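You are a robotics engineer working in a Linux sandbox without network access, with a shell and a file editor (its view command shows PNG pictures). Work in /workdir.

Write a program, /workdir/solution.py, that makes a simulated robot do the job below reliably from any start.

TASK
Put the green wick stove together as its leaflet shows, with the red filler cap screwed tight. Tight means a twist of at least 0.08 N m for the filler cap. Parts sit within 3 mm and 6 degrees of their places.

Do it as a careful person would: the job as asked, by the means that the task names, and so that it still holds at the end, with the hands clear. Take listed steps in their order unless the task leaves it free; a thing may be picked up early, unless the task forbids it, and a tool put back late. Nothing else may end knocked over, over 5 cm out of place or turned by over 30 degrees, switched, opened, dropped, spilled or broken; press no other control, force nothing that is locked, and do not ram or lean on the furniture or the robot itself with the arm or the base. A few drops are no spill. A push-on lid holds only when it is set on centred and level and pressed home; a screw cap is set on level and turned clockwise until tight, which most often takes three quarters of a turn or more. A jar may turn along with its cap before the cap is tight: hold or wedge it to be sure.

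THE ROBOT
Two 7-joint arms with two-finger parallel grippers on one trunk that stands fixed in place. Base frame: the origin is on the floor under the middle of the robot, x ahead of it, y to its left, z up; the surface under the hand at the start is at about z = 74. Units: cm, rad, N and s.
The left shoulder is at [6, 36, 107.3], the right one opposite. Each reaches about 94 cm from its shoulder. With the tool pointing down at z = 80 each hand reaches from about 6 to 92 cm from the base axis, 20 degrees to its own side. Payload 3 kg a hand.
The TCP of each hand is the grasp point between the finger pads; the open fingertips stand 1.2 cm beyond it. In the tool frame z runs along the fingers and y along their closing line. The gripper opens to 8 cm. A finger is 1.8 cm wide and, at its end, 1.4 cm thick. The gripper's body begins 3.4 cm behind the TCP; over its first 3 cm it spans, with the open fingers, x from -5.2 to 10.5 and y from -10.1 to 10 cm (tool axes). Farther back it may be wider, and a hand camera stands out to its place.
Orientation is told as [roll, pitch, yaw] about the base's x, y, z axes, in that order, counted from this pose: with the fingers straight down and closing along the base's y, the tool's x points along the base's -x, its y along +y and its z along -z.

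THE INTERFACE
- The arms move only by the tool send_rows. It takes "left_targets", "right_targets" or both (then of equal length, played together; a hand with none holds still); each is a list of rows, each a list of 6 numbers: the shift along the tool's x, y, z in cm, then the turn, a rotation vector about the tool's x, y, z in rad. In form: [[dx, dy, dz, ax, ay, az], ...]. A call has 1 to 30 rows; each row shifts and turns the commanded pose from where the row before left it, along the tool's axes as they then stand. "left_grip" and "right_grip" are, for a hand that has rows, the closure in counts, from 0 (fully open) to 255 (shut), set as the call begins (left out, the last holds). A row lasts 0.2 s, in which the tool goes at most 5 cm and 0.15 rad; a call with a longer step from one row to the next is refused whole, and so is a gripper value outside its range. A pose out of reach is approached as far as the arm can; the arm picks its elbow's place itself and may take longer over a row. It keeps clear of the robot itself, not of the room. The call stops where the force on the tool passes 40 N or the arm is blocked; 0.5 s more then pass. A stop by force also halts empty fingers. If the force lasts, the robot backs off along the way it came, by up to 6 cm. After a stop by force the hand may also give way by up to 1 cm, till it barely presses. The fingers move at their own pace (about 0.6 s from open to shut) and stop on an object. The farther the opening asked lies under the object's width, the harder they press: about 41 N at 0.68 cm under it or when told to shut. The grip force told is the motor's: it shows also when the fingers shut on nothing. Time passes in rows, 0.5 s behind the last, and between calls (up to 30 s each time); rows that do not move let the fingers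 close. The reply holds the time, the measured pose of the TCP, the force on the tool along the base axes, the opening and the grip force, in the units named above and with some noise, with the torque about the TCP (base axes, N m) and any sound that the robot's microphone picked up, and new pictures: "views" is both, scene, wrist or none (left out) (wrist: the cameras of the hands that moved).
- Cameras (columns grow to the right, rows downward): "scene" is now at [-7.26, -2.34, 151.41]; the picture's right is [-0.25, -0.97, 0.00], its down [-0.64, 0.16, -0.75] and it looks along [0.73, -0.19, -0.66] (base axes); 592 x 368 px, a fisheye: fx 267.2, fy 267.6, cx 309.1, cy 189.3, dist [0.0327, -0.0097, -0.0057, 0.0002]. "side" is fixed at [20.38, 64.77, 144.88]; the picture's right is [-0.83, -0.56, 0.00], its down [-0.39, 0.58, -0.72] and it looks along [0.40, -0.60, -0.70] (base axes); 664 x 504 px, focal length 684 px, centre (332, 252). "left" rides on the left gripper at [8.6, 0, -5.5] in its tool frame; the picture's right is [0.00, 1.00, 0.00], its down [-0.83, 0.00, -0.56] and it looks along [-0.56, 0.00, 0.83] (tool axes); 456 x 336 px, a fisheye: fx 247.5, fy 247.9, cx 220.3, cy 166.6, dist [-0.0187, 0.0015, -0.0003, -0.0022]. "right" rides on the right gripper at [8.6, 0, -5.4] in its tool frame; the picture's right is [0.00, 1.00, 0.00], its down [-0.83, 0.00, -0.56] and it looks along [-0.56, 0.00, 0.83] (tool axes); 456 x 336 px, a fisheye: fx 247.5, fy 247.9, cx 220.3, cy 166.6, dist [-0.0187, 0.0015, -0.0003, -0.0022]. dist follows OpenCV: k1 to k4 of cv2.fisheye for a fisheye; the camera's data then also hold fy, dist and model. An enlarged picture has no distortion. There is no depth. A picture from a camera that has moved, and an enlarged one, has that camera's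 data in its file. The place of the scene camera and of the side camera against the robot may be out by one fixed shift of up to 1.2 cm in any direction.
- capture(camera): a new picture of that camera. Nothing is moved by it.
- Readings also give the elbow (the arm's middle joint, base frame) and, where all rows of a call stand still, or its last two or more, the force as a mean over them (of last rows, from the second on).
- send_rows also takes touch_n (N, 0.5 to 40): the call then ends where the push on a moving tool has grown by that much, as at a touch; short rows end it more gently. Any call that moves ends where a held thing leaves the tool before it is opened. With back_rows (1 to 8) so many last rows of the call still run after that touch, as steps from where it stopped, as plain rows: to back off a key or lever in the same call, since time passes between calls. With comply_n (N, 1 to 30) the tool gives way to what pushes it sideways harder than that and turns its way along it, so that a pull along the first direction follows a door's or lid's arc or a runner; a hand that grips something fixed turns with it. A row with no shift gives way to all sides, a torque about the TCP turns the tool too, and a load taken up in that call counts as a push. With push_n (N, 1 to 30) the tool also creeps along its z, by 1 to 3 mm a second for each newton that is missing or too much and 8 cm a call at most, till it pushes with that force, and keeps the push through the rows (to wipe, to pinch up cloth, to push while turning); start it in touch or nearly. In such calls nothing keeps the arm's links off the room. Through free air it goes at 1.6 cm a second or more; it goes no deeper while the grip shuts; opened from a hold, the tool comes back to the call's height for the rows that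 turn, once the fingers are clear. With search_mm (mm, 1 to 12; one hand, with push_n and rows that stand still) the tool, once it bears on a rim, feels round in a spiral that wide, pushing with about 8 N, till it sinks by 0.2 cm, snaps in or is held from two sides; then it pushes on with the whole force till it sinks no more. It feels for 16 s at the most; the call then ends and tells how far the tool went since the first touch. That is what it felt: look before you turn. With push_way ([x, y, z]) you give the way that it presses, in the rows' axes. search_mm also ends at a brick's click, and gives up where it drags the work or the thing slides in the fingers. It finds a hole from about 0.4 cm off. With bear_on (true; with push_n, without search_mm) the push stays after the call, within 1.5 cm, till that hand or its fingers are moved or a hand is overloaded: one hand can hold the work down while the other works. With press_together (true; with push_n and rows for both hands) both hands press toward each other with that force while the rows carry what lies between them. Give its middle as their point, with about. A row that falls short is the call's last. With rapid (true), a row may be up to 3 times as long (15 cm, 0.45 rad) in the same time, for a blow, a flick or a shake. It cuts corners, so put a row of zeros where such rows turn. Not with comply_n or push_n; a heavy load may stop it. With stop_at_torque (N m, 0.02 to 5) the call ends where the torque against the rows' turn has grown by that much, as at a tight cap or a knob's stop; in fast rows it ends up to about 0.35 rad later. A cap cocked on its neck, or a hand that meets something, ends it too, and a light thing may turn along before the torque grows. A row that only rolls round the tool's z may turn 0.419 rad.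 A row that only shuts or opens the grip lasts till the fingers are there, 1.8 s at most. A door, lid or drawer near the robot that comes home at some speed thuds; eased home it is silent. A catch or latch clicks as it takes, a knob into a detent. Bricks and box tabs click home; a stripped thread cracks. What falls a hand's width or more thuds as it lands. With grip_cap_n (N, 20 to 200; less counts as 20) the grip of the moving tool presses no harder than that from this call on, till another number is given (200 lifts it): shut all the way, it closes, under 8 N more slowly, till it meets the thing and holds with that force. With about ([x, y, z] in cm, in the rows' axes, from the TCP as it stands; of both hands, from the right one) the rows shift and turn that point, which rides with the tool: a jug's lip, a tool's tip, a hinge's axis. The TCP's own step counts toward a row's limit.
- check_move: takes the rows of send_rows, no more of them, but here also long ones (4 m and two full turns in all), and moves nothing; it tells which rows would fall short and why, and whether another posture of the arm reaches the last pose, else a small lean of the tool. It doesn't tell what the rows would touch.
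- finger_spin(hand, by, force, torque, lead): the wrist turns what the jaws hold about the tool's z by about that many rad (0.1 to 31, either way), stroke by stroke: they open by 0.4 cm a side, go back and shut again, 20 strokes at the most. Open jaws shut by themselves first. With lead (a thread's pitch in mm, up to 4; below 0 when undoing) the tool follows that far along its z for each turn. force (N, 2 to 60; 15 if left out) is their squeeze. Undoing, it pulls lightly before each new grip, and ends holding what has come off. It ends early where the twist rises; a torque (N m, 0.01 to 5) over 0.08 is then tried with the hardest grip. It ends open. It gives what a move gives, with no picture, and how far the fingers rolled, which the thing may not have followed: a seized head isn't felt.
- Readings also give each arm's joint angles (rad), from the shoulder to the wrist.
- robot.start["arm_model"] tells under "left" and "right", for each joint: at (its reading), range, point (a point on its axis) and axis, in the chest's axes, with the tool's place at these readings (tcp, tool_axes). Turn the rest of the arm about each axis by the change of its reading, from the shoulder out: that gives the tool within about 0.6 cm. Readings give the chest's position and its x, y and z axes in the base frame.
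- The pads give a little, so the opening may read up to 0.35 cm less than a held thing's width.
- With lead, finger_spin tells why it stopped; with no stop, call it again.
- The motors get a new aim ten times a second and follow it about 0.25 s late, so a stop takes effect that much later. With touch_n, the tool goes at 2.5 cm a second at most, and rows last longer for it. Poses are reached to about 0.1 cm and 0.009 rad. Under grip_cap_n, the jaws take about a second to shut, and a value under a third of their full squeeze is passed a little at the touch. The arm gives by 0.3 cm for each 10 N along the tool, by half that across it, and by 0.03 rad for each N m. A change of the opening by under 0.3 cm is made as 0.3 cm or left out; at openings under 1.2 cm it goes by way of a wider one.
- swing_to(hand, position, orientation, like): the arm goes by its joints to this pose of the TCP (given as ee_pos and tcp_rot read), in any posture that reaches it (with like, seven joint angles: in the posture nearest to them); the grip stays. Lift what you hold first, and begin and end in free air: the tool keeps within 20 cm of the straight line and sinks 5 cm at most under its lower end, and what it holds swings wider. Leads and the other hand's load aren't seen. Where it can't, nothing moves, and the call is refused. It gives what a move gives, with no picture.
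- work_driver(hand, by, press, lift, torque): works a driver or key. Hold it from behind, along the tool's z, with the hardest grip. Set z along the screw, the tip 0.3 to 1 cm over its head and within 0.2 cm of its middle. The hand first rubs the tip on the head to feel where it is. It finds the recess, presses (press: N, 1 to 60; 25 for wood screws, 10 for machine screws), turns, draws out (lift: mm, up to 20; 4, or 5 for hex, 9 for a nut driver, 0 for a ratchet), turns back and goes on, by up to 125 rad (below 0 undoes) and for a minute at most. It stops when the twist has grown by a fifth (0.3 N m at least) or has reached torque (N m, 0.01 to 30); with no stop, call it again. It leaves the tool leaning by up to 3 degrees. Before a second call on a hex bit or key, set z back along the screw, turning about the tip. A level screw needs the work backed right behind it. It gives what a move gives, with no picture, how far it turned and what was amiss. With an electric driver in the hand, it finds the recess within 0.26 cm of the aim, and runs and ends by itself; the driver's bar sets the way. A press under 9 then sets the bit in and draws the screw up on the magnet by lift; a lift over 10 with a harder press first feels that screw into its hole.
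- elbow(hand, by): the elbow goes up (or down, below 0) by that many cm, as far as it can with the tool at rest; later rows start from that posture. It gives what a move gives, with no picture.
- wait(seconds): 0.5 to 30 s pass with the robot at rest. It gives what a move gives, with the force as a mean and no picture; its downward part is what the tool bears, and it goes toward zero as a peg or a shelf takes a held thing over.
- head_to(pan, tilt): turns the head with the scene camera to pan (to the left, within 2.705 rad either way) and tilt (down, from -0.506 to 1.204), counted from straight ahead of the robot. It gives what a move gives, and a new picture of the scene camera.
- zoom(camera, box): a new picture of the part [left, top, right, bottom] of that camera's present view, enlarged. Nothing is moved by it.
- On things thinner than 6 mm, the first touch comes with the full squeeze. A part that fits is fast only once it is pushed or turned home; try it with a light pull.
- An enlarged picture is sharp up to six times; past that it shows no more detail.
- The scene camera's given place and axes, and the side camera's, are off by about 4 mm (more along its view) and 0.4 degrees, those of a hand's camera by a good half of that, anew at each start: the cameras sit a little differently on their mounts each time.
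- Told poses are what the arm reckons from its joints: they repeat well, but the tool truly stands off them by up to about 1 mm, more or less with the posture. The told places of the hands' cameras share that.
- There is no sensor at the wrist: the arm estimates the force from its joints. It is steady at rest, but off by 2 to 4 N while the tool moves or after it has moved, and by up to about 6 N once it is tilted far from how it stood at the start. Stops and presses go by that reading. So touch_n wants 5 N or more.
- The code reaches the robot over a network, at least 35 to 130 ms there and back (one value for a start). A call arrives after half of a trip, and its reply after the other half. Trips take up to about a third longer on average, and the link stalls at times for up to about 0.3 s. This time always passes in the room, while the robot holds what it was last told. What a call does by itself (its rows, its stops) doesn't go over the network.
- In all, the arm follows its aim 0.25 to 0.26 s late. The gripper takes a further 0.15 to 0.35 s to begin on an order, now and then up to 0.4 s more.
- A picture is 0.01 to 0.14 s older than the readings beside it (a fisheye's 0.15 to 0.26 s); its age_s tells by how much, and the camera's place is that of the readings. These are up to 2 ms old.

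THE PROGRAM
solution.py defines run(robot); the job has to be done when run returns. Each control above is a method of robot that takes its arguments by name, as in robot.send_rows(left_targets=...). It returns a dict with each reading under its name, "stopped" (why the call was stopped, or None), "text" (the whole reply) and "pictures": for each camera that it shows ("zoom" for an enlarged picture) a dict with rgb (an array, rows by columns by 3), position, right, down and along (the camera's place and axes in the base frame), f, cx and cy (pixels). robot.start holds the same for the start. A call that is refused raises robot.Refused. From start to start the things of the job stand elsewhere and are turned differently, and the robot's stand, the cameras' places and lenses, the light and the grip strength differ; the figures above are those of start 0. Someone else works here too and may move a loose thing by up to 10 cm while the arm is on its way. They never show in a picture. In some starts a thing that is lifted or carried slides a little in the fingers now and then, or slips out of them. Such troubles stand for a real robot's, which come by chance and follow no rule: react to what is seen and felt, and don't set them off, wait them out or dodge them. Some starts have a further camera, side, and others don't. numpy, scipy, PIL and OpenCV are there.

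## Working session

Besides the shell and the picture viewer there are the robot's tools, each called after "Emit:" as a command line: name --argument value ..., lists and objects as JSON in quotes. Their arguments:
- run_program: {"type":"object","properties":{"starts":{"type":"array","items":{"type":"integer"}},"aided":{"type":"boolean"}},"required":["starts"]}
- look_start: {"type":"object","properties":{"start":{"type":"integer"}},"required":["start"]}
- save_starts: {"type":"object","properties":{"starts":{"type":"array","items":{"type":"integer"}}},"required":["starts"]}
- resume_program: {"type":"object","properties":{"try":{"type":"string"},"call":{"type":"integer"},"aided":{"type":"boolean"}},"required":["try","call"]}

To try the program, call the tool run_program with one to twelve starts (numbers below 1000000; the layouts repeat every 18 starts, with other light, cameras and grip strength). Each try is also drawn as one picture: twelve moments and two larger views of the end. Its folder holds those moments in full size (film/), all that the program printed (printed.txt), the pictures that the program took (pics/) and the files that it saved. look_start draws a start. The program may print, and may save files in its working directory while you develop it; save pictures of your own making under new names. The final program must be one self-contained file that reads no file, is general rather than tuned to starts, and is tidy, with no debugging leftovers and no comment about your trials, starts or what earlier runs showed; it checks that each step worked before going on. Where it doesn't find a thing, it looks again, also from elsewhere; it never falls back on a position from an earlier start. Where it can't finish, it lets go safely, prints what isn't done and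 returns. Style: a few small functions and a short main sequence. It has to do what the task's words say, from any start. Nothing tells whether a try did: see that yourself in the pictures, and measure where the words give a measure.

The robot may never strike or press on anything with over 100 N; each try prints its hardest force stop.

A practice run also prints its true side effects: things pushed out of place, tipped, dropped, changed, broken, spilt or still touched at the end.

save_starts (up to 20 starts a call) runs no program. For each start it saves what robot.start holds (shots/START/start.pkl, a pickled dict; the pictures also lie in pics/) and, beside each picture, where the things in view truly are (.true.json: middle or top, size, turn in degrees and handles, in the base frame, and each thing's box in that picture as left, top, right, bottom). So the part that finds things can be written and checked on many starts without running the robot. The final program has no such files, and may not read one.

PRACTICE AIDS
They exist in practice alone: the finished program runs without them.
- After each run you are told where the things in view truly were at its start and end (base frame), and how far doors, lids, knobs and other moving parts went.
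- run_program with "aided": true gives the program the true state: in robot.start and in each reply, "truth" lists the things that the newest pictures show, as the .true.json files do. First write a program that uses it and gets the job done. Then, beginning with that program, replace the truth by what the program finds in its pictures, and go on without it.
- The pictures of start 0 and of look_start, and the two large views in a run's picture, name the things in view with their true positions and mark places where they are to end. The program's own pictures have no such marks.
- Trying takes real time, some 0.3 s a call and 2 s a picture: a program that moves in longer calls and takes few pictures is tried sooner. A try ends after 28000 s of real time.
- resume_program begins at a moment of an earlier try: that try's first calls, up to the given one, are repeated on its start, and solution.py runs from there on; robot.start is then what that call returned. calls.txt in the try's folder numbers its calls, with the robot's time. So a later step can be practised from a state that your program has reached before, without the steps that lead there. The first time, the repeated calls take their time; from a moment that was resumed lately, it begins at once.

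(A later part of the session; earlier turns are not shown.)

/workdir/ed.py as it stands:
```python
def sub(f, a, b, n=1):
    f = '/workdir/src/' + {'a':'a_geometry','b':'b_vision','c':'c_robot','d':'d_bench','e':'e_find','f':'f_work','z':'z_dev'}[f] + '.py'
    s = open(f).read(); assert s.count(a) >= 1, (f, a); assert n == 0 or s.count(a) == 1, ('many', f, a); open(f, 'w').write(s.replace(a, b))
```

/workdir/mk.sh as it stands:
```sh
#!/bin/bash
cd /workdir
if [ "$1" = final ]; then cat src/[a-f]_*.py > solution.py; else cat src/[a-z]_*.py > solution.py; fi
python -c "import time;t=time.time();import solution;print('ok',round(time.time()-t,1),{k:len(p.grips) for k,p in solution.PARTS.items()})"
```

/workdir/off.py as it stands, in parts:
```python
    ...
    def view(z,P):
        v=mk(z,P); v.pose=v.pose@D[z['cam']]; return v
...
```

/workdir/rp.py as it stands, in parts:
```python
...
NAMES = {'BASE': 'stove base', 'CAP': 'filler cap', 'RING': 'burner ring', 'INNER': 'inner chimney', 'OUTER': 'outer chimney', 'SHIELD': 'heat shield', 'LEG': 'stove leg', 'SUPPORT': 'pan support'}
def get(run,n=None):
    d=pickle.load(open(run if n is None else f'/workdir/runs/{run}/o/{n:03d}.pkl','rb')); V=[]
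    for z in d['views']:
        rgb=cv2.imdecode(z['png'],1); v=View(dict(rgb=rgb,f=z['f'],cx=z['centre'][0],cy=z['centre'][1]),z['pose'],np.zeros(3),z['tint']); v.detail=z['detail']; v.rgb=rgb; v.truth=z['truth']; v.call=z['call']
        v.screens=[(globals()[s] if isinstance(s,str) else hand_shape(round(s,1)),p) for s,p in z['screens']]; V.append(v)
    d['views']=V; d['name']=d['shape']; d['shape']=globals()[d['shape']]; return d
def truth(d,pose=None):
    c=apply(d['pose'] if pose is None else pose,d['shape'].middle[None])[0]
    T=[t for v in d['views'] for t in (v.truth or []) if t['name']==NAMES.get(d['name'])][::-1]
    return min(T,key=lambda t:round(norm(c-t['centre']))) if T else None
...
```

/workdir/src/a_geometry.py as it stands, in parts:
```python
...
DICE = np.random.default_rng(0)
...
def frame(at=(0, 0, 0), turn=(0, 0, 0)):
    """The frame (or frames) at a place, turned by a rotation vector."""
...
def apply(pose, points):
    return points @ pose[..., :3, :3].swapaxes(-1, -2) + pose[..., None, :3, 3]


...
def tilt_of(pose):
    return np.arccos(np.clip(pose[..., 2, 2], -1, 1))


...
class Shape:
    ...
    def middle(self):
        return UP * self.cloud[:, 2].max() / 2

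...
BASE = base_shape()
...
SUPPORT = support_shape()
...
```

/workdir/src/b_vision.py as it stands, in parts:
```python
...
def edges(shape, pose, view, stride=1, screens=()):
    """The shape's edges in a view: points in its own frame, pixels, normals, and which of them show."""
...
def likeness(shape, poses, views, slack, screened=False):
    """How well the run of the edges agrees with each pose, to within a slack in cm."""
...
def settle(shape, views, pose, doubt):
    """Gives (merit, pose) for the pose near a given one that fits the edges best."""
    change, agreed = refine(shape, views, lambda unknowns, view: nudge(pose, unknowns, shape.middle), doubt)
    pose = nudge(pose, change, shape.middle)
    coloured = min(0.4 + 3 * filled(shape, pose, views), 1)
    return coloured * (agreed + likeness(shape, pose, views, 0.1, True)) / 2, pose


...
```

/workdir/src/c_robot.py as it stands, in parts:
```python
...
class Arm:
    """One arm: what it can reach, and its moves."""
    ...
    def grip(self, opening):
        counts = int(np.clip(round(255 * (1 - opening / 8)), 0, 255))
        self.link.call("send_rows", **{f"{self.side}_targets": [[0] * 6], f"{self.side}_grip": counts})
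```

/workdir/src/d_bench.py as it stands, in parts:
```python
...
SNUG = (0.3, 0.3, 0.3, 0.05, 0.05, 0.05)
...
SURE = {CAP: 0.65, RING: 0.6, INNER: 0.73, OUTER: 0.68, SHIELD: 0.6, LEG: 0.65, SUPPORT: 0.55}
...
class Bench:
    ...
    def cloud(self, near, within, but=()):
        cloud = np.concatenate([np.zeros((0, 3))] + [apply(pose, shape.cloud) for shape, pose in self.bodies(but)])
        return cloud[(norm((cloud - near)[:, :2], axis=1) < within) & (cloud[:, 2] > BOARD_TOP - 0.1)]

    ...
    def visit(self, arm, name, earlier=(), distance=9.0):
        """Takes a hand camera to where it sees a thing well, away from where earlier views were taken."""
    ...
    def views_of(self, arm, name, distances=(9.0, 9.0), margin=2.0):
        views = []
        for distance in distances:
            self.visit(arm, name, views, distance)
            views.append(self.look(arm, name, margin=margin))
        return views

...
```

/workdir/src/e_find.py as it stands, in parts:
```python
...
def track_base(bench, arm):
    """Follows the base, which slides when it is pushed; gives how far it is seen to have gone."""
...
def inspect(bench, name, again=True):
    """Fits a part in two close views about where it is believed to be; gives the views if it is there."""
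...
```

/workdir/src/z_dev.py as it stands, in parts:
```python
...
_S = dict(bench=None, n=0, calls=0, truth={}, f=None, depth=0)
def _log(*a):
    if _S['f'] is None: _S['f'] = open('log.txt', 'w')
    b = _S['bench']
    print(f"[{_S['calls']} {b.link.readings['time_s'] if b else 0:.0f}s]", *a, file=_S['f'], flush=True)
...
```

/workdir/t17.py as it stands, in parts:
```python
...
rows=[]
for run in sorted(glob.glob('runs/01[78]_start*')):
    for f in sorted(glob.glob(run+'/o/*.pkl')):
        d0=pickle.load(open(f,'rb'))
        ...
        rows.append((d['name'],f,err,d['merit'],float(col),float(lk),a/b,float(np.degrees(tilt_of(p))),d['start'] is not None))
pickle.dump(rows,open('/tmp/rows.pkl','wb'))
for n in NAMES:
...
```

```bash
cd /workdir; cat > t18.py <<'E'
from rp import *
import collections
rows=[]
for run in sorted(glob.glob('runs/01[78]_start*')):
    for f in sorted(glob.glob(run+'/o/*.pkl')):
        d=get(f)
        if d['name'] not in NAMES: continue
        t=truth(d); S=d['shape']; p=d['pose']; V=d['views']
        c=apply(p,S.middle[None])[0]
        err=norm(c-t['centre']) if t else 99
        if S is SUPPORT: err=max(err-0.9,0)
        a=b=0
        for v in V:
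            _,px,_,sh=edges(S,p,v,1,v.screens); a+=sh.sum()
            _,px,_,sh=edges(S,p,v,1,()); b+=sh.sum()
        rows.append((d['name'],d['who'],f,err,d['merit'],a/b,float(np.degrees(tilt_of(p)))))
pickle.dump(rows,open('/tmp/rows.pkl','wb'))
R=collections.defaultdict(list)
for r in rows:
    if r[3]<0.5: R[r[0],r[1]].append(r[5])
for k in sorted(R): print(k,len(R[k]),np.percentile(R[k],[0,10,50]))
for n in NAMES:
    B=[r for r in rows if r[0]==n and r[3]>1.2 and r[1] in('inspect','spot')]
    for r in sorted(B,key=lambda r:-r[4]*min(1,r[5]/.7))[:6]: print(n,r[1],r[2][5:],np.array(r[3:]))
E
python t18.py
```

```text
('BASE', 'find_base') 42 [1. 1. 1.]
('BASE', 'glimpse_base') 2 [1. 1. 1.]
('BASE', 'track_base') 315 [0.14 0.36 0.46]
('CAP', 'confirm') 38 [0.87 1.   1.  ]
('CAP', 'examine') 54 [0.74 0.82 0.88]
('CAP', 'inspect') 67 [0.86 0.98 1.  ]
('CAP', 'spot') 1 [0.71 0.71 0.71]
('INNER', 'confirm') 41 [0.84 0.95 1.  ]
('INNER', 'examine') 61 [0.82 0.88 0.97]
('INNER', 'inspect') 51 [0.92 0.95 1.  ]
('INNER', 'spot') 2 [1. 1. 1.]
('LEG', 'confirm') 75 [0.67 0.69 0.79]
('LEG', 'examine') 100 [0.57 0.64 0.83]
('LEG', 'inspect') 80 [0.79 0.79 0.81]
('OUTER', 'confirm') 70 [0.82 0.91 1.  ]
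('OUTER', 'examine') 91 [0.81 0.89 0.97]
('OUTER', 'inspect') 108 [0.91 0.95 1.  ]
('OUTER', 'spot') 4 [0.97 0.97 0.99]
('RING', 'confirm') 34 [0.86 0.86 0.93]
('RING', 'examine') 51 [0.82 0.83 0.83]
('RING', 'inspect') 35 [1. 1. 1.]
('SHIELD', 'confirm') 36 [0.89 0.9  0.92]
('SHIELD', 'examine') 45 [0.73 0.76 0.85]
('SHIELD', 'inspect') 42 [0.9  0.92 1.  ]
('SHIELD', 'spot') 1 [1. 1. 1.]
('SUPPORT', 'confirm') 22 [0.61 0.66 0.95]
('SUPPORT', 'examine') 33 [0.56 0.57 0.91]
('SUPPORT', 'inspect') 41 [0.98 0.98 0.99]
CAP inspect 018_start4/o/021.pkl [4.64 0.13 0.33 7.49]
CAP inspect 018_start4/o/020.pkl [4.65 0.11 0.33 6.44]
CAP inspect 018_start4/o/019.pkl [4.99 0.02 1.   1.9 ]
INNER inspect 017_start16/o/039.pkl [24.17  0.71  0.71  4.77]
INNER spot 018_start7/o/042.pkl [62.65  0.61  0.88 16.49]
INNER spot 017_start7/o/065.pkl [19.46  0.58  1.   18.14]
INNER spot 017_start0/o/040.pkl [ 1.39  0.56  1.   21.54]
INNER spot 017_start7/o/067.pkl [75.8   0.54  1.   20.3 ]
INNER spot 017_start7/o/069.pkl [96.57  0.53  1.   90.68]
OUTER spot 017_start9/o/100.pkl [46.55  0.52  1.   13.88]
OUTER spot 017_start9/o/070.pkl [48.17  0.5   1.   13.73]
OUTER spot 017_start9/o/096.pkl [ 8.61  0.72  0.44 90.38]
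OUTER spot 017_start9/o/095.pkl [15.91  0.45  0.83 14.33]
OUTER spot 017_start9/o/068.pkl [46.83  0.4   1.   84.34]
OUTER inspect 017_start9/o/049.pkl [ 1.75  0.36  0.94 81.4 ]
SHIELD inspect 018_start8/o/084.pkl [ 1.41  0.42  0.93 12.72]
SHIELD inspect 018_start8/o/085.pkl [ 4.62  0.21  0.95 83.77]
SHIELD inspect 018_start8/o/083.pkl [5.49 0.16 0.93 7.66]
LEG spot 017_start16/o/117.pkl [40.76  0.74  1.   90.48]
LEG spot 018_start4/o/096.pkl [14.84  0.74  0.58 97.49]
LEG spot 017_start16/o/116.pkl [30.69  0.6   1.   91.5 ]
LEG spot 018_start4/o/092.pkl [23.4   0.58  1.   86.4 ]
LEG spot 017_start16/o/112.pkl [31.79  0.71  0.57 96.96]
LEG inspect 017_start4/o/336.pkl [ 1.37  0.57  1.   90.22]
```

```bash
cd /workdir; rm -rf src_018; cp -r src src_018; python - <<'E'
from ed import sub
sub('b','''def refine(shape,''','''def exposed(shape, pose, views):
    """The share of the shape's edges that other things leave open to view."""
    return np.mean([edges(shape, pose, view, 2, view.screens)[3].sum() / (edges(shape, pose, view, 2)[3].sum() + 1) for view in views])


def refine(shape,''')
sub('b','''    return coloured * (agreed + likeness(shape, pose, views, 0.1, True)) / 2, pose''',
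'''    in_sight = 1 if shape is BASE else min(exposed(shape, pose, views) / 0.55, 1) ** 2
    return coloured * in_sight * (agreed + likeness(shape, pose, views, 0.1, True)) / 2, pose''')
sub('d','''    def views_of(self, arm, name, distances=(9.0, 9.0), margin=2.0):
        views = []
        for distance in distances:
            self.visit(arm, name, views, distance)''','''    def views_of(self, arm, name, distances=(9.0, 9.0), margin=2.0, earlier=()):
        views = []
        for distance in distances:
            self.visit(arm, name, [*earlier, *views], distance)''')
sub('e','''def inspect(bench, name, again=True):''','''def inspect(bench, name, earlier=()):''')
sub('e','''    views = bench.views_of(arm, name)
    if norm((middle - bench.middle("base"))[:2]) < BASE.radius:
        track_base(bench, arm)''','''    views = bench.views_of(arm, name, earlier=earlier)
    on_stove = norm((middle - bench.middle("base"))[:2]) < BASE.radius
    if on_stove:
        track_base(bench, arm)''')
sub('e','''    if again and merit > 0.5 and cKDTree(apply(believed, shape.cloud)).query(apply(pose, shape.cloud))[0].max() > 2:
        bench.poses[name] = pose
        return inspect(bench, name, again=False)
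    if merit < SURE[shape] - 0.08 * (tilt_of(pose) > 0.8):
        return None
''','''    strayed = cKDTree(apply(believed, shape.cloud)).query(apply(pose, shape.cloud))[0].max() > 2
    sure = merit > SURE[shape] - 0.08 * (tilt_of(pose) > 0.8 or on_stove and not strayed)
    if not earlier and merit > 0.45 and (strayed or not sure):
        bench.poses[name] = pose
        return inspect(bench, name, views[:1])
    if not sure:
        return None
''')
sub('d','LEG: 0.65','LEG: 0.6')
E
./mk.sh; cat > t19.py <<'E'
from rp import *
for n in (89,115,140,146,96):
    d=get('018_start4',n); print(n,round(d['merit'],2),round(settle(d['shape'],d['views'],d['pose'],SNUG)[0],2))
E
python t19.py; grep -n "TROUBLE\|left the tool" runs/017_start{4,16,9,7}/log.txt | cut -c1-170 | awk '!s[$1 $4 $5 $6 $7 $8 $9]++' | head -40
```

```text
ok 0.6 {'filler cap': 59, 'burner ring': 15, 'inner chimney': 79, 'outer chimney': 68, 'heat shield': 54, 'pan support': 26, 'first leg': 107, 'second leg': 107, 'third leg': 107}
89 0.62 0.74
115 0.74 0.4
140 0.84 0.3
146 0.84 0.24
96 0.74 0.74
runs/017_start4/log.txt:90:[218 374s] TROUBLE the inner chimney does not go into its seat
runs/017_start4/log.txt:99:[251 422s]    stop send_rows stopped in row 5 (left hand): the held thing left the tool; the commanded pose is now the measured one [[0.1, 0.4,
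runs/017_start4/log.txt:100:[251 422s] TROUBLE the left hand did not get there: stopped in row 5 (left hand): the held thing left the tool; the commanded pose is now the 
runs/017_start4/log.txt:162:[401 627s] TROUBLE the outer chimney does not go into its seat
runs/017_start4/log.txt:231:[568 858s] TROUBLE the heat shield does not go into its seat
runs/017_start4/log.txt:280:[675 1006s] TROUBLE the heat shield does not go into its seat
runs/017_start4/log.txt:329:[782 1154s] TROUBLE the heat shield does not go into its seat
runs/017_start4/log.txt:378:[888 1299s] TROUBLE the heat shield does not go into its seat
runs/017_start4/log.txt:427:[995 1449s] TROUBLE the heat shield does not go into its seat
runs/017_start4/log.txt:493:[1148 1659s] TROUBLE the first leg does not go into its seat
runs/017_start4/log.txt:545:[1276 1832s] TROUBLE the second leg does not go into its seat
runs/017_start4/log.txt:571:[1354 1940s] TROUBLE the third leg is no longer where it was
runs/017_start4/log.txt:606:[1421 2016s] TROUBLE the third leg does not go into its seat
runs/017_start4/log.txt:618:[1452 2057s] TROUBLE there is no way to take the third leg
runs/017_start4/log.txt:624:[1463 2071s] TROUBLE there is no way to take the third leg
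runs/017_start4/log.txt:630:[1474 2084s] TROUBLE there is no way to take the third leg
runs/017_start4/log.txt:636:[1485 2097s] TROUBLE there is no way to take the third leg
runs/017_start4/log.txt:642:[1496 2110s] TROUBLE there is no way to take the third leg
runs/017_start4/log.txt:648:[1507 2123s] TROUBLE there is no way to take the third leg
runs/017_start16/log.txt:170:[465 690s] TROUBLE the second leg does not go into its seat
runs/017_start9/log.txt:81:[231 417s]    stop send_rows stopped in row 3 (right hand): the held thing left the tool; the commanded pose is now the measured one [[-0.7, -1
runs/017_start9/log.txt:82:[231 417s] TROUBLE the right hand did not get there: stopped in row 3 (right hand): the held thing left the tool; the commanded pose is now the
runs/017_start9/log.txt:117:[318 549s]    stop send_rows stopped in row 4 (right hand): the held thing left the tool; the commanded pose is now the measured one [[-1.1, 1
runs/017_start9/log.txt:118:[318 549s] TROUBLE the right hand did not get there: stopped in row 4 (right hand): the held thing left the tool; the commanded pose is now th
runs/017_start9/log.txt:218:[578 948s]    stop send_rows stopped in row 3 (left hand): the held thing left the tool; the commanded pose is now the measured one [[-0.4, -0
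runs/017_start9/log.txt:219:[578 948s] TROUBLE the left hand did not get there: stopped in row 3 (left hand): the held thing left the tool; the commanded pose is now the 
```

```bash
cd /workdir; python - <<'E'
from ed import sub
sub('a','self.cloud[DICE.permutation(len(self.cloud))[:40]]','np.random.default_rng(0).permutation(self.cloud)[:40]')
E
./mk.sh; for f in runs/0*/log.txt; do grep -B3 -A8 "stop send_rows.*left the tool" $f | grep -E "left the tool;|examine (stove|inner|outer|heat|filler|burner|pan)|confirm|inspect" | grep -v TROUBLE | cut -c1-130 | sed "s|^|$(echo $f | cut -c6-17) |"; done | head -90
```

```text
ok 0.4 {'filler cap': 59, 'burner ring': 15, 'inner chimney': 79, 'outer chimney': 68, 'heat shield': 54, 'pan support': 26, 'first leg': 107, 'second leg': 107, 'third leg': 107}
015_start3/l [214 379s]   #45 confirm outer chimney 0.93 [ 57.1  -38.32  79.53] tilt 0.2 err [-0.1   0.08  0.03] true tilt 0
015_start3/l [218 384s]   #46 examine outer chimney 0.85 [ 57.08 -38.3   84.04] tilt 0.2 err [-0.12 -0.    0.04] true tilt 0
015_start3/l [219 386s]    stop send_rows stopped in row 4 (right hand): the held thing left the tool; the commanded pose is now the measured o
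015_start3/l [229 400s]   #47 inspect outer chimney 0.46 [ 57.14 -38.33  85.49] tilt 1.0 err [-0.26  0.07  5.99] true tilt 0
015_start3/l [240 412s]   #49 inspect outer chimney 1.00 [ 57.38 -38.35  79.54] tilt 0.2 err [-0.02  0.05  0.04] true tilt 0
015_start3/l [246 418s]   #50 confirm outer chimney 0.97 [ 57.39 -38.31  79.55] tilt 0.2 err [-0.01  0.09  0.05] true tilt 0
016_start14/ [825 1155s]   #170 confirm pan support 0.67 [45.38 23.38 76.11] tilt 0.0 err [0.13 0.1  0.01] true tilt 0
016_start14/ [829 1160s]   #171 confirm pan support 0.69 [45.37 23.39 76.12] tilt 0.3 err [0.12 0.11 0.03] true tilt 0
016_start14/ [831 1163s]    stop send_rows stopped in row 4 (left hand): the held thing left the tool; the commanded pose is now the measured o
016_start14/ [841 1175s]   #172 inspect pan support 0.68 [45.36 23.37 76.09] tilt 0.2 err [ 0.    0.1  -0.01] true tilt 0
016_start14/ [841 1175s]   #173 inspect pan support 0.68 [45.36 23.37 76.09] tilt 0.2 err [ 0.01  0.1  -0.01] true tilt 0
016_start14/ [847 1183s]   #174 confirm pan support 0.67 [45.38 23.36 76.11] tilt 0.0 err [0.02 0.08 0.01] true tilt 0
016_start14/ [851 1188s]   #175 confirm pan support 0.69 [45.39 23.41 76.12] tilt 0.3 err [0.03 0.13 0.02] true tilt 0
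017_start0/l [276 434s]   #64 confirm heat shield 0.86 [ 68.71 -34.07  80.16] tilt 0.4 err [-0.09  0.03  0.06] true tilt 0
017_start0/l [280 439s]   #65 confirm heat shield 0.88 [ 68.72 -34.07  80.12] tilt 0.5 err [-0.08  0.03  0.02] true tilt 0
017_start0/l [282 442s]    stop send_rows stopped in row 5 (right hand): the held thing left the tool; the commanded pose is now the measured o
017_start0/l [293 454s]   #66 inspect heat shield 0.81 [ 66.61 -32.95  80.1 ] tilt 0.2 err [0.01 0.05 0.  ] true tilt 0
017_start0/l [299 463s]   #67 confirm heat shield 0.87 [ 66.52 -32.95  80.17] tilt 0.2 err [-0.08  0.05  0.07] true tilt 0
017_start0/l [303 468s]   #68 confirm heat shield 0.89 [ 66.49 -32.95  80.09] tilt 0.5 err [-0.11  0.05 -0.01] true tilt 0
017_start0/l [307 472s]   #69 examine heat shield 0.88 [ 66.4  -32.84  84.52] tilt 0.5 err [-0.1   0.06  0.02] true tilt 0
017_start4/l [245 413s]   #53 confirm inner chimney 0.92 [33.53 13.31 79.1 ] tilt 0.2 err [ 0.03 -0.09 -0.  ] true tilt 0
017_start4/l [249 419s]   #54 confirm inner chimney 0.90 [33.57 13.29 79.09] tilt 0.4 err [ 0.07 -0.11 -0.01] true tilt 0
017_start4/l [251 422s]    stop send_rows stopped in row 5 (left hand): the held thing left the tool; the commanded pose is now the measured on
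017_start4/l [262 435s]   #55 inspect inner chimney 0.89 [33.41 13.36 79.15] tilt 0.1 err [ 0.01 -0.04  0.05] true tilt 0
017_start4/l [268 443s]   #56 confirm inner chimney 0.93 [33.41 13.3  79.1 ] tilt 0.2 err [ 0.01 -0.1   0.  ] true tilt 0
017_start4/l [272 448s]   #57 confirm inner chimney 0.91 [33.44 13.3  79.09] tilt 0.4 err [ 0.04 -0.1  -0.01] true tilt 0
017_start4/l [276 453s]   #58 examine inner chimney 0.87 [33.34 13.31 83.65] tilt 0.6 err [ 0.04 -0.09 -0.05] true tilt 1
017_start9/l [226 410s]   #45 confirm outer chimney 0.80 [ 59.67 -21.28  79.49] tilt 0.5 err [-0.23  0.02 -0.01] true tilt 0
017_start9/l [230 415s]   #46 examine outer chimney 0.79 [ 59.62 -21.18  83.94] tilt 0.5 err [-0.18  0.02 -0.06] true tilt 0
017_start9/l [231 417s]    stop send_rows stopped in row 3 (right hand): the held thing left the tool; the commanded pose is now the measured o
017_start9/l [242 430s]   #47 inspect outer chimney 0.19 [ 61.74 -21.29  79.23] tilt 9.4 err [-3.66 -0.39  2.33] true tilt 90
017_start9/l [242 430s]   #48 inspect outer chimney 0.32 [ 63.46 -21.97  79.02] tilt 26.9 err [-1.94 -1.07  2.12] true tilt 90
017_start9/l [242 430s]   #49 inspect outer chimney 0.36 [ 63.75 -21.17  77.43] tilt 81.4 err [-1.65 -0.27  0.53] true tilt 90
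017_start9/l [254 446s]   #51 inspect outer chimney 0.56 [ 65.19 -21.    77.01] tilt 85.9 err [-0.21 -0.1   0.11] true tilt 90
017_start9/l [254 446s]   #52 inspect outer chimney 0.61 [ 65.21 -20.94  76.63] tilt 88.2 err [-0.19 -0.04 -0.27] true tilt 90
017_start9/l [312 539s]   #75 confirm outer chimney 0.72 [ 65.23 -20.96  76.9 ] tilt 89.7 err [-0.17 -0.06 -0.  ] true tilt 90
017_start9/l [316 545s]   #76 confirm outer chimney 0.79 [ 65.21 -20.95  77.06] tilt 89.3 err [-0.19 -0.05  0.16] true tilt 90
017_start9/l [318 549s]    stop send_rows stopped in row 4 (right hand): the held thing left the tool; the commanded pose is now the measured o
017_start9/l [329 563s]   #77 inspect outer chimney 0.13 [ 64.96 -21.17  74.49] tilt 85.2 err [-0.44  4.33 -2.41] true tilt 90
017_start9/l [329 563s]   #78 inspect outer chimney 0.61 [ 65.13 -25.57  76.98] tilt 92.9 err [-0.27 -0.07  0.08] true tilt 90
017_start9/l [329 563s]   #79 inspect outer chimney 0.44 [ 64.67 -25.51  76.  ] tilt 94.3 err [-0.73 -0.01 -0.9 ] true tilt 90
017_start9/l [345 581s]   #82 inspect outer chimney 0.60 [ 65.15 -25.5   76.73] tilt 85.7 err [-0.25 -0.   -0.17] true tilt 90
017_start9/l [573 941s]   #139 confirm outer chimney 0.84 [41.38 17.76 79.51] tilt 0.2 err [-0.02  0.06  0.01] true tilt 0
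017_start9/l [577 946s]   #140 examine outer chimney 0.81 [41.34 17.71 83.95] tilt 0.1 err [0.04 0.01 0.05] true tilt 0
017_start9/l [578 948s]    stop send_rows stopped in row 3 (left hand): the held thing left the tool; the commanded pose is now the measured on
018_start5/l [408 659s]   #83 confirm stove leg 0.84 [ 68.69 -30.2   82.61] tilt 0.1 err [-0.01  0.1   0.11] true tilt 0
018_start5/l [412 666s]   #84 confirm stove leg 0.85 [ 68.69 -30.22  82.55] tilt 0.0 err [-0.01  0.08  0.05] true tilt 0
018_start5/l [414 669s]    stop send_rows stopped in row 5 (right hand): the held thing left the tool; the commanded pose is now the measured o
018_start5/l [425 683s]   #85 inspect stove leg 0.82 [ 68.68 -30.13  82.52] tilt 0.0 err [0.08 0.07 0.02] true tilt 0
018_start5/l [431 691s]   #86 confirm stove leg 0.84 [ 68.67 -30.13  82.63] tilt 0.1 err [0.07 0.07 0.13] true tilt 0
018_start5/l [435 698s]   #87 confirm stove leg 0.83 [ 68.65 -30.14  82.53] tilt 0.2 err [0.05 0.06 0.03] true tilt 0
018_start5/l [439 702s]   #88 examine stove leg 0.81 [ 68.67 -30.16  87.01] tilt 0.2 err [0.07 0.04 0.01] true tilt 0
```

```bash
cd /workdir; cat >> src/z_dev.py <<'E'
_DROP = ('first leg', 'third leg')
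_drive = Arm.drive
def drive(self, target, step=4.0, **k):
    if self.holding in _DROP and self.holding not in _S.setdefault('dropped', []) and 'travel' in [f.name for f in _tb.extract_stack()]:
        _S['dropped'].append(self.holding); rng = np.random.default_rng(int(1000 * self.link.readings['time_s']))
        _drive(self, frame((*rng.normal(size=2) * 0.8, rng.uniform(2, 11))) @ self.pose, 3.0); self.grip(3); _log('   test drop')
        return 'the held thing left the tool (test)'
    return _drive(self, target, step, **k)
Arm.drive = drive
E
./mk.sh
```

```text
ok 0.4 {'filler cap': 59, 'burner ring': 15, 'inner chimney': 79, 'outer chimney': 68, 'heat shield': 54, 'pan support': 26, 'first leg': 107, 'second leg': 107, 'third leg': 107}
```

Emit:
run_program --starts '[2,3,4,12]' --aided true

```text
start 2: the program ran to its end; ended at 1077 s after 716 calls; force stops 0; side effects: ks leg2 on the floor; picture: runs/019_start2/film.png
truly, at the start (base frame, cm): stove base middle [52.6, 5.9, 79.3], turned -90.0 degrees; burner ring middle [48.2, 22.5, 76.1], turned -90.0 degrees; inner chimney middle [51.4, -35.6, 79.1], turned 45.0 degrees; outer chimney middle [50.4, -10.7, 79.5], turned -164.0 degrees; heat shield middle [55.4, -23.7, 80.1], turned 89.0 degrees; stove leg middle [44.5, -20.0, 82.5], turned -90.0 degrees; stove leg middle [44.5, -25.8, 82.5], turned -90.0 degrees; stove leg middle [44.5, -31.6, 82.5], turned -90.0 degrees; pan support middle [53.7, 39.4, 76.1], turned -90.0 degrees; filler cap middle [42.6, 37.2, 75.7], turned -180.0 degrees; stove leaflet middle [80.1, 17.3, 87.3], turned -89.0 degrees; stove parts board middle [52.6, 5.9, 75.8], turned -90.0 degrees; sieve disc middle [64.5, -48.5, 75.0], turned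 -90.0 degrees; pulp bag middle [78.5, -48.5, 77.2], turned -90.0 degrees
truly, at the end (base frame, cm): stove base middle [52.6, 6.0, 79.3], turned -90.0 degrees; burner ring middle [52.6, 5.9, 83.3], turned -78.0 degrees; inner chimney middle [52.7, 5.9, 86.7], turned 38.0 degrees; outer chimney middle [52.7, 6.0, 87.1], turned -2.0 degrees; heat shield middle [52.6, 6.0, 87.7], turned 118.0 degrees; stove leg middle [60.7, 5.9, 87.5], turned 5.0 degrees; stove leg middle [48.5, 12.9, 87.5], turned 171.0 degrees; stove leg middle [19.9, -32.5, 0.6], turned 130.0 degrees; pan support middle [53.7, 39.4, 76.1], turned -90.0 degrees; filler cap middle [45.2, 6.0, 80.8], turned -92.0 degrees
Trouble: the right hand did not get there: the held thing left the tool (test).
Trouble: the right hand did not get there: the held thing left the tool (test).
Trouble: there is no way to take the third leg.
Trouble: there is no way to take the third leg.
Trouble: there is no way to take the third leg.
Trouble: there is no way to take the third leg.
Trouble: there is no way to take the third leg.
Trouble: there is no way to take the third leg.
Trouble: there is no way to take the third leg.
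Trouble: there is no way to take the third leg.
Trouble: there is no way to take the third leg.
Trouble: there is no way to take the third leg.
Trouble: there is no way to take the third leg.
Trouble: there is no way to take the third leg.
Trouble: there is no way to take the third leg.
Not done: third leg, pan support

start 3: the program ran to its end; ended at 974 s after 634 calls; force stops 0; side effects: none; picture: runs/019_start3/film.png
truly, at the start (base frame, cm): stove base middle [60.8, -0.9, 79.3], turned -92.0 degrees; burner ring middle [56.9, 15.7, 76.1], turned -92.0 degrees; inner chimney middle [49.8, -17.6, 79.1], turned 23.0 degrees; outer chimney middle [57.2, -38.4, 79.5], turned -93.0 degrees; heat shield middle [69.6, -29.5, 80.1], turned 26.0 degrees; stove leg middle [51.8, -26.6, 82.5], turned -92.0 degrees; stove leg middle [51.6, -32.4, 82.5], turned -92.0 degrees; stove leg middle [51.4, -38.2, 82.5], turned -92.0 degrees; pan support middle [59.0, 36.4, 76.1], turned 165.0 degrees; filler cap middle [66.4, 14.9, 75.7], turned -38.0 degrees; stove parts board middle [60.8, -0.9, 75.8], turned -92.0 degrees; stove leaflet middle [91.2, 13.5, 87.3], turned -82.0 degrees
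truly, at the end (base frame, cm): stove base middle [60.7, -0.8, 79.3], turned -93.0 degrees; burner ring middle [60.7, -0.9, 83.3], turned -112.0 degrees; inner chimney middle [60.6, -0.9, 86.7], turned 167.0 degrees; outer chimney middle [60.7, -0.9, 87.1], turned 157.0 degrees; heat shield middle [60.7, -0.8, 87.7], turned 58.0 degrees; stove leg middle [68.6, -1.2, 87.5], turned 147.0 degrees; stove leg middle [56.8, 6.3, 87.5], turned 177.0 degrees; stove leg middle [56.2, -7.6, 87.5], turned -93.0 degrees; pan support middle [60.0, -1.6, 95.1], turned 147.0 degrees; filler cap middle [53.3, -0.5, 80.8], turned 68.0 degrees
Trouble: the burner ring is no longer where it was.
Trouble: the right hand did not get there: the held thing left the tool (test).
Trouble: the right hand did not get there: the held thing left the tool (test).
The stove is assembled.

start 4: the program ran to its end; ended at 1039 s after 705 calls; force stops 0; side effects: none; picture: runs/019_start4/film.png
truly, at the start (base frame, cm): stove base middle [41.6, -5.0, 79.3], turned -88.0 degrees; burner ring middle [36.7, 11.4, 76.1], turned -88.0 degrees; inner chimney middle [47.9, -45.7, 79.1], turned 178.0 degrees; outer chimney middle [47.2, -25.2, 79.5], turned 167.0 degrees; heat shield middle [46.9, -35.8, 80.1], turned -88.0 degrees; stove leg middle [34.3, -31.2, 82.5], turned -88.0 degrees; stove leg middle [34.4, -37.0, 82.5], turned -88.0 degrees; stove leg middle [34.6, -42.8, 82.5], turned -88.0 degrees; pan support middle [40.3, 31.3, 76.1], turned -23.0 degrees; filler cap middle [49.6, 16.8, 75.7], turned -97.0 degrees; stove leaflet middle [78.1, 2.4, 87.3], turned -110.0 degrees; stove parts board middle [41.6, -5.0, 75.8], turned -88.0 degrees; sieve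 disc middle [59.5, -58.5, 75.0], turned -90.0 degrees; pulp bag middle [73.5, -58.5, 77.2], turned -90.0 degrees
truly, at the end (base frame, cm): stove base middle [41.5, -4.9, 79.3], turned -89.0 degrees; burner ring middle [41.5, -4.9, 83.3], turned -102.0 degrees; inner chimney middle [41.4, -4.9, 86.7], turned -164.0 degrees; outer chimney middle [41.4, -4.9, 87.1], turned -26.0 degrees; heat shield middle [41.4, -4.9, 87.7], turned -23.0 degrees; stove leg middle [49.4, -4.8, 87.5], turned -58.0 degrees; stove leg middle [37.2, 1.9, 87.5], turned -50.0 degrees; stove leg middle [37.5, -12.0, 87.5], turned -61.0 degrees; pan support middle [42.1, -5.0, 95.1], turned -89.0 degrees; filler cap middle [34.1, -5.1, 80.8], turned -23.0 degrees
Trouble: the right hand did not get there: the held thing left the tool (test).
Trouble: the second leg is not in the fingers as it should be.
Trouble: the right hand did not get there: the held thing left the tool (test).
Trouble: the pan support is no longer where it was.
The stove is assembled.

start 12: the program ran to its end; ended at 852 s after 562 calls; force stops 0; side effects: none; picture: runs/019_start12/film.png
truly, at the start (base frame, cm): stove base middle [55.7, -4.6, 79.3], turned -92.0 degrees; burner ring middle [51.7, 12.0, 76.1], turned -92.0 degrees; inner chimney middle [43.0, -20.3, 79.1], turned -1.0 degrees; outer chimney middle [65.9, -24.7, 79.5], turned -148.0 degrees; heat shield middle [62.8, -37.0, 80.1], turned 19.0 degrees; stove leg middle [46.9, -30.3, 82.5], turned -92.0 degrees; stove leg middle [46.8, -36.1, 82.5], turned -92.0 degrees; stove leg middle [46.6, -41.9, 82.5], turned -92.0 degrees; pan support middle [50.3, 34.7, 76.1], turned 31.0 degrees; filler cap middle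 [66.9, 14.3, 75.7], turned 164.0 degrees; stove parts board middle [55.7, -4.6, 75.8], turned -92.0 degrees; stove leaflet middle [86.8, 13.7, 87.3], turned -95.0 degrees
truly, at the end (base frame, cm): stove base middle [55.7, -4.6, 79.3], turned -92.0 degrees; burner ring middle [55.6, -4.6, 83.3], turned -81.0 degrees; inner chimney middle [55.7, -4.6, 86.7], turned -2.0 degrees; outer chimney middle [55.7, -4.6, 87.1], turned 16.0 degrees; heat shield middle [55.6, -4.5, 87.7], turned 72.0 degrees; stove leg middle [55.1, -30.7, 76.9], turned -96.0 degrees; stove leg middle [46.8, -36.1, 82.5], turned -92.0 degrees; stove leg middle [46.6, -41.9, 82.5], turned -92.0 degrees; pan support middle [50.3, 34.7, 76.1], turned 31.0 degrees; filler cap middle [48.3, -4.3, 80.8], turned 113.0 degrees
Trouble: the right hand did not get there: the held thing left the tool (test).
Trouble: the first leg is no longer where it was.
Trouble: the first leg is no longer where it was.
Trouble: there is no way to take the first leg.
Trouble: there is no way to take the first leg.
Trouble: there is no way to take the first leg.
Trouble: the first leg is no longer where it was.
Trouble: there is no way to take the first leg.
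Trouble: the first leg is no longer where it was.
Trouble: there is no way to take the first leg.
Trouble: there is no way to take the first leg.
Trouble: there is no way to take the first leg.
Trouble: there is no way to take the first leg.
Trouble: there is no way to take the first leg.
Not done: first leg, second leg, third leg, pan support
```

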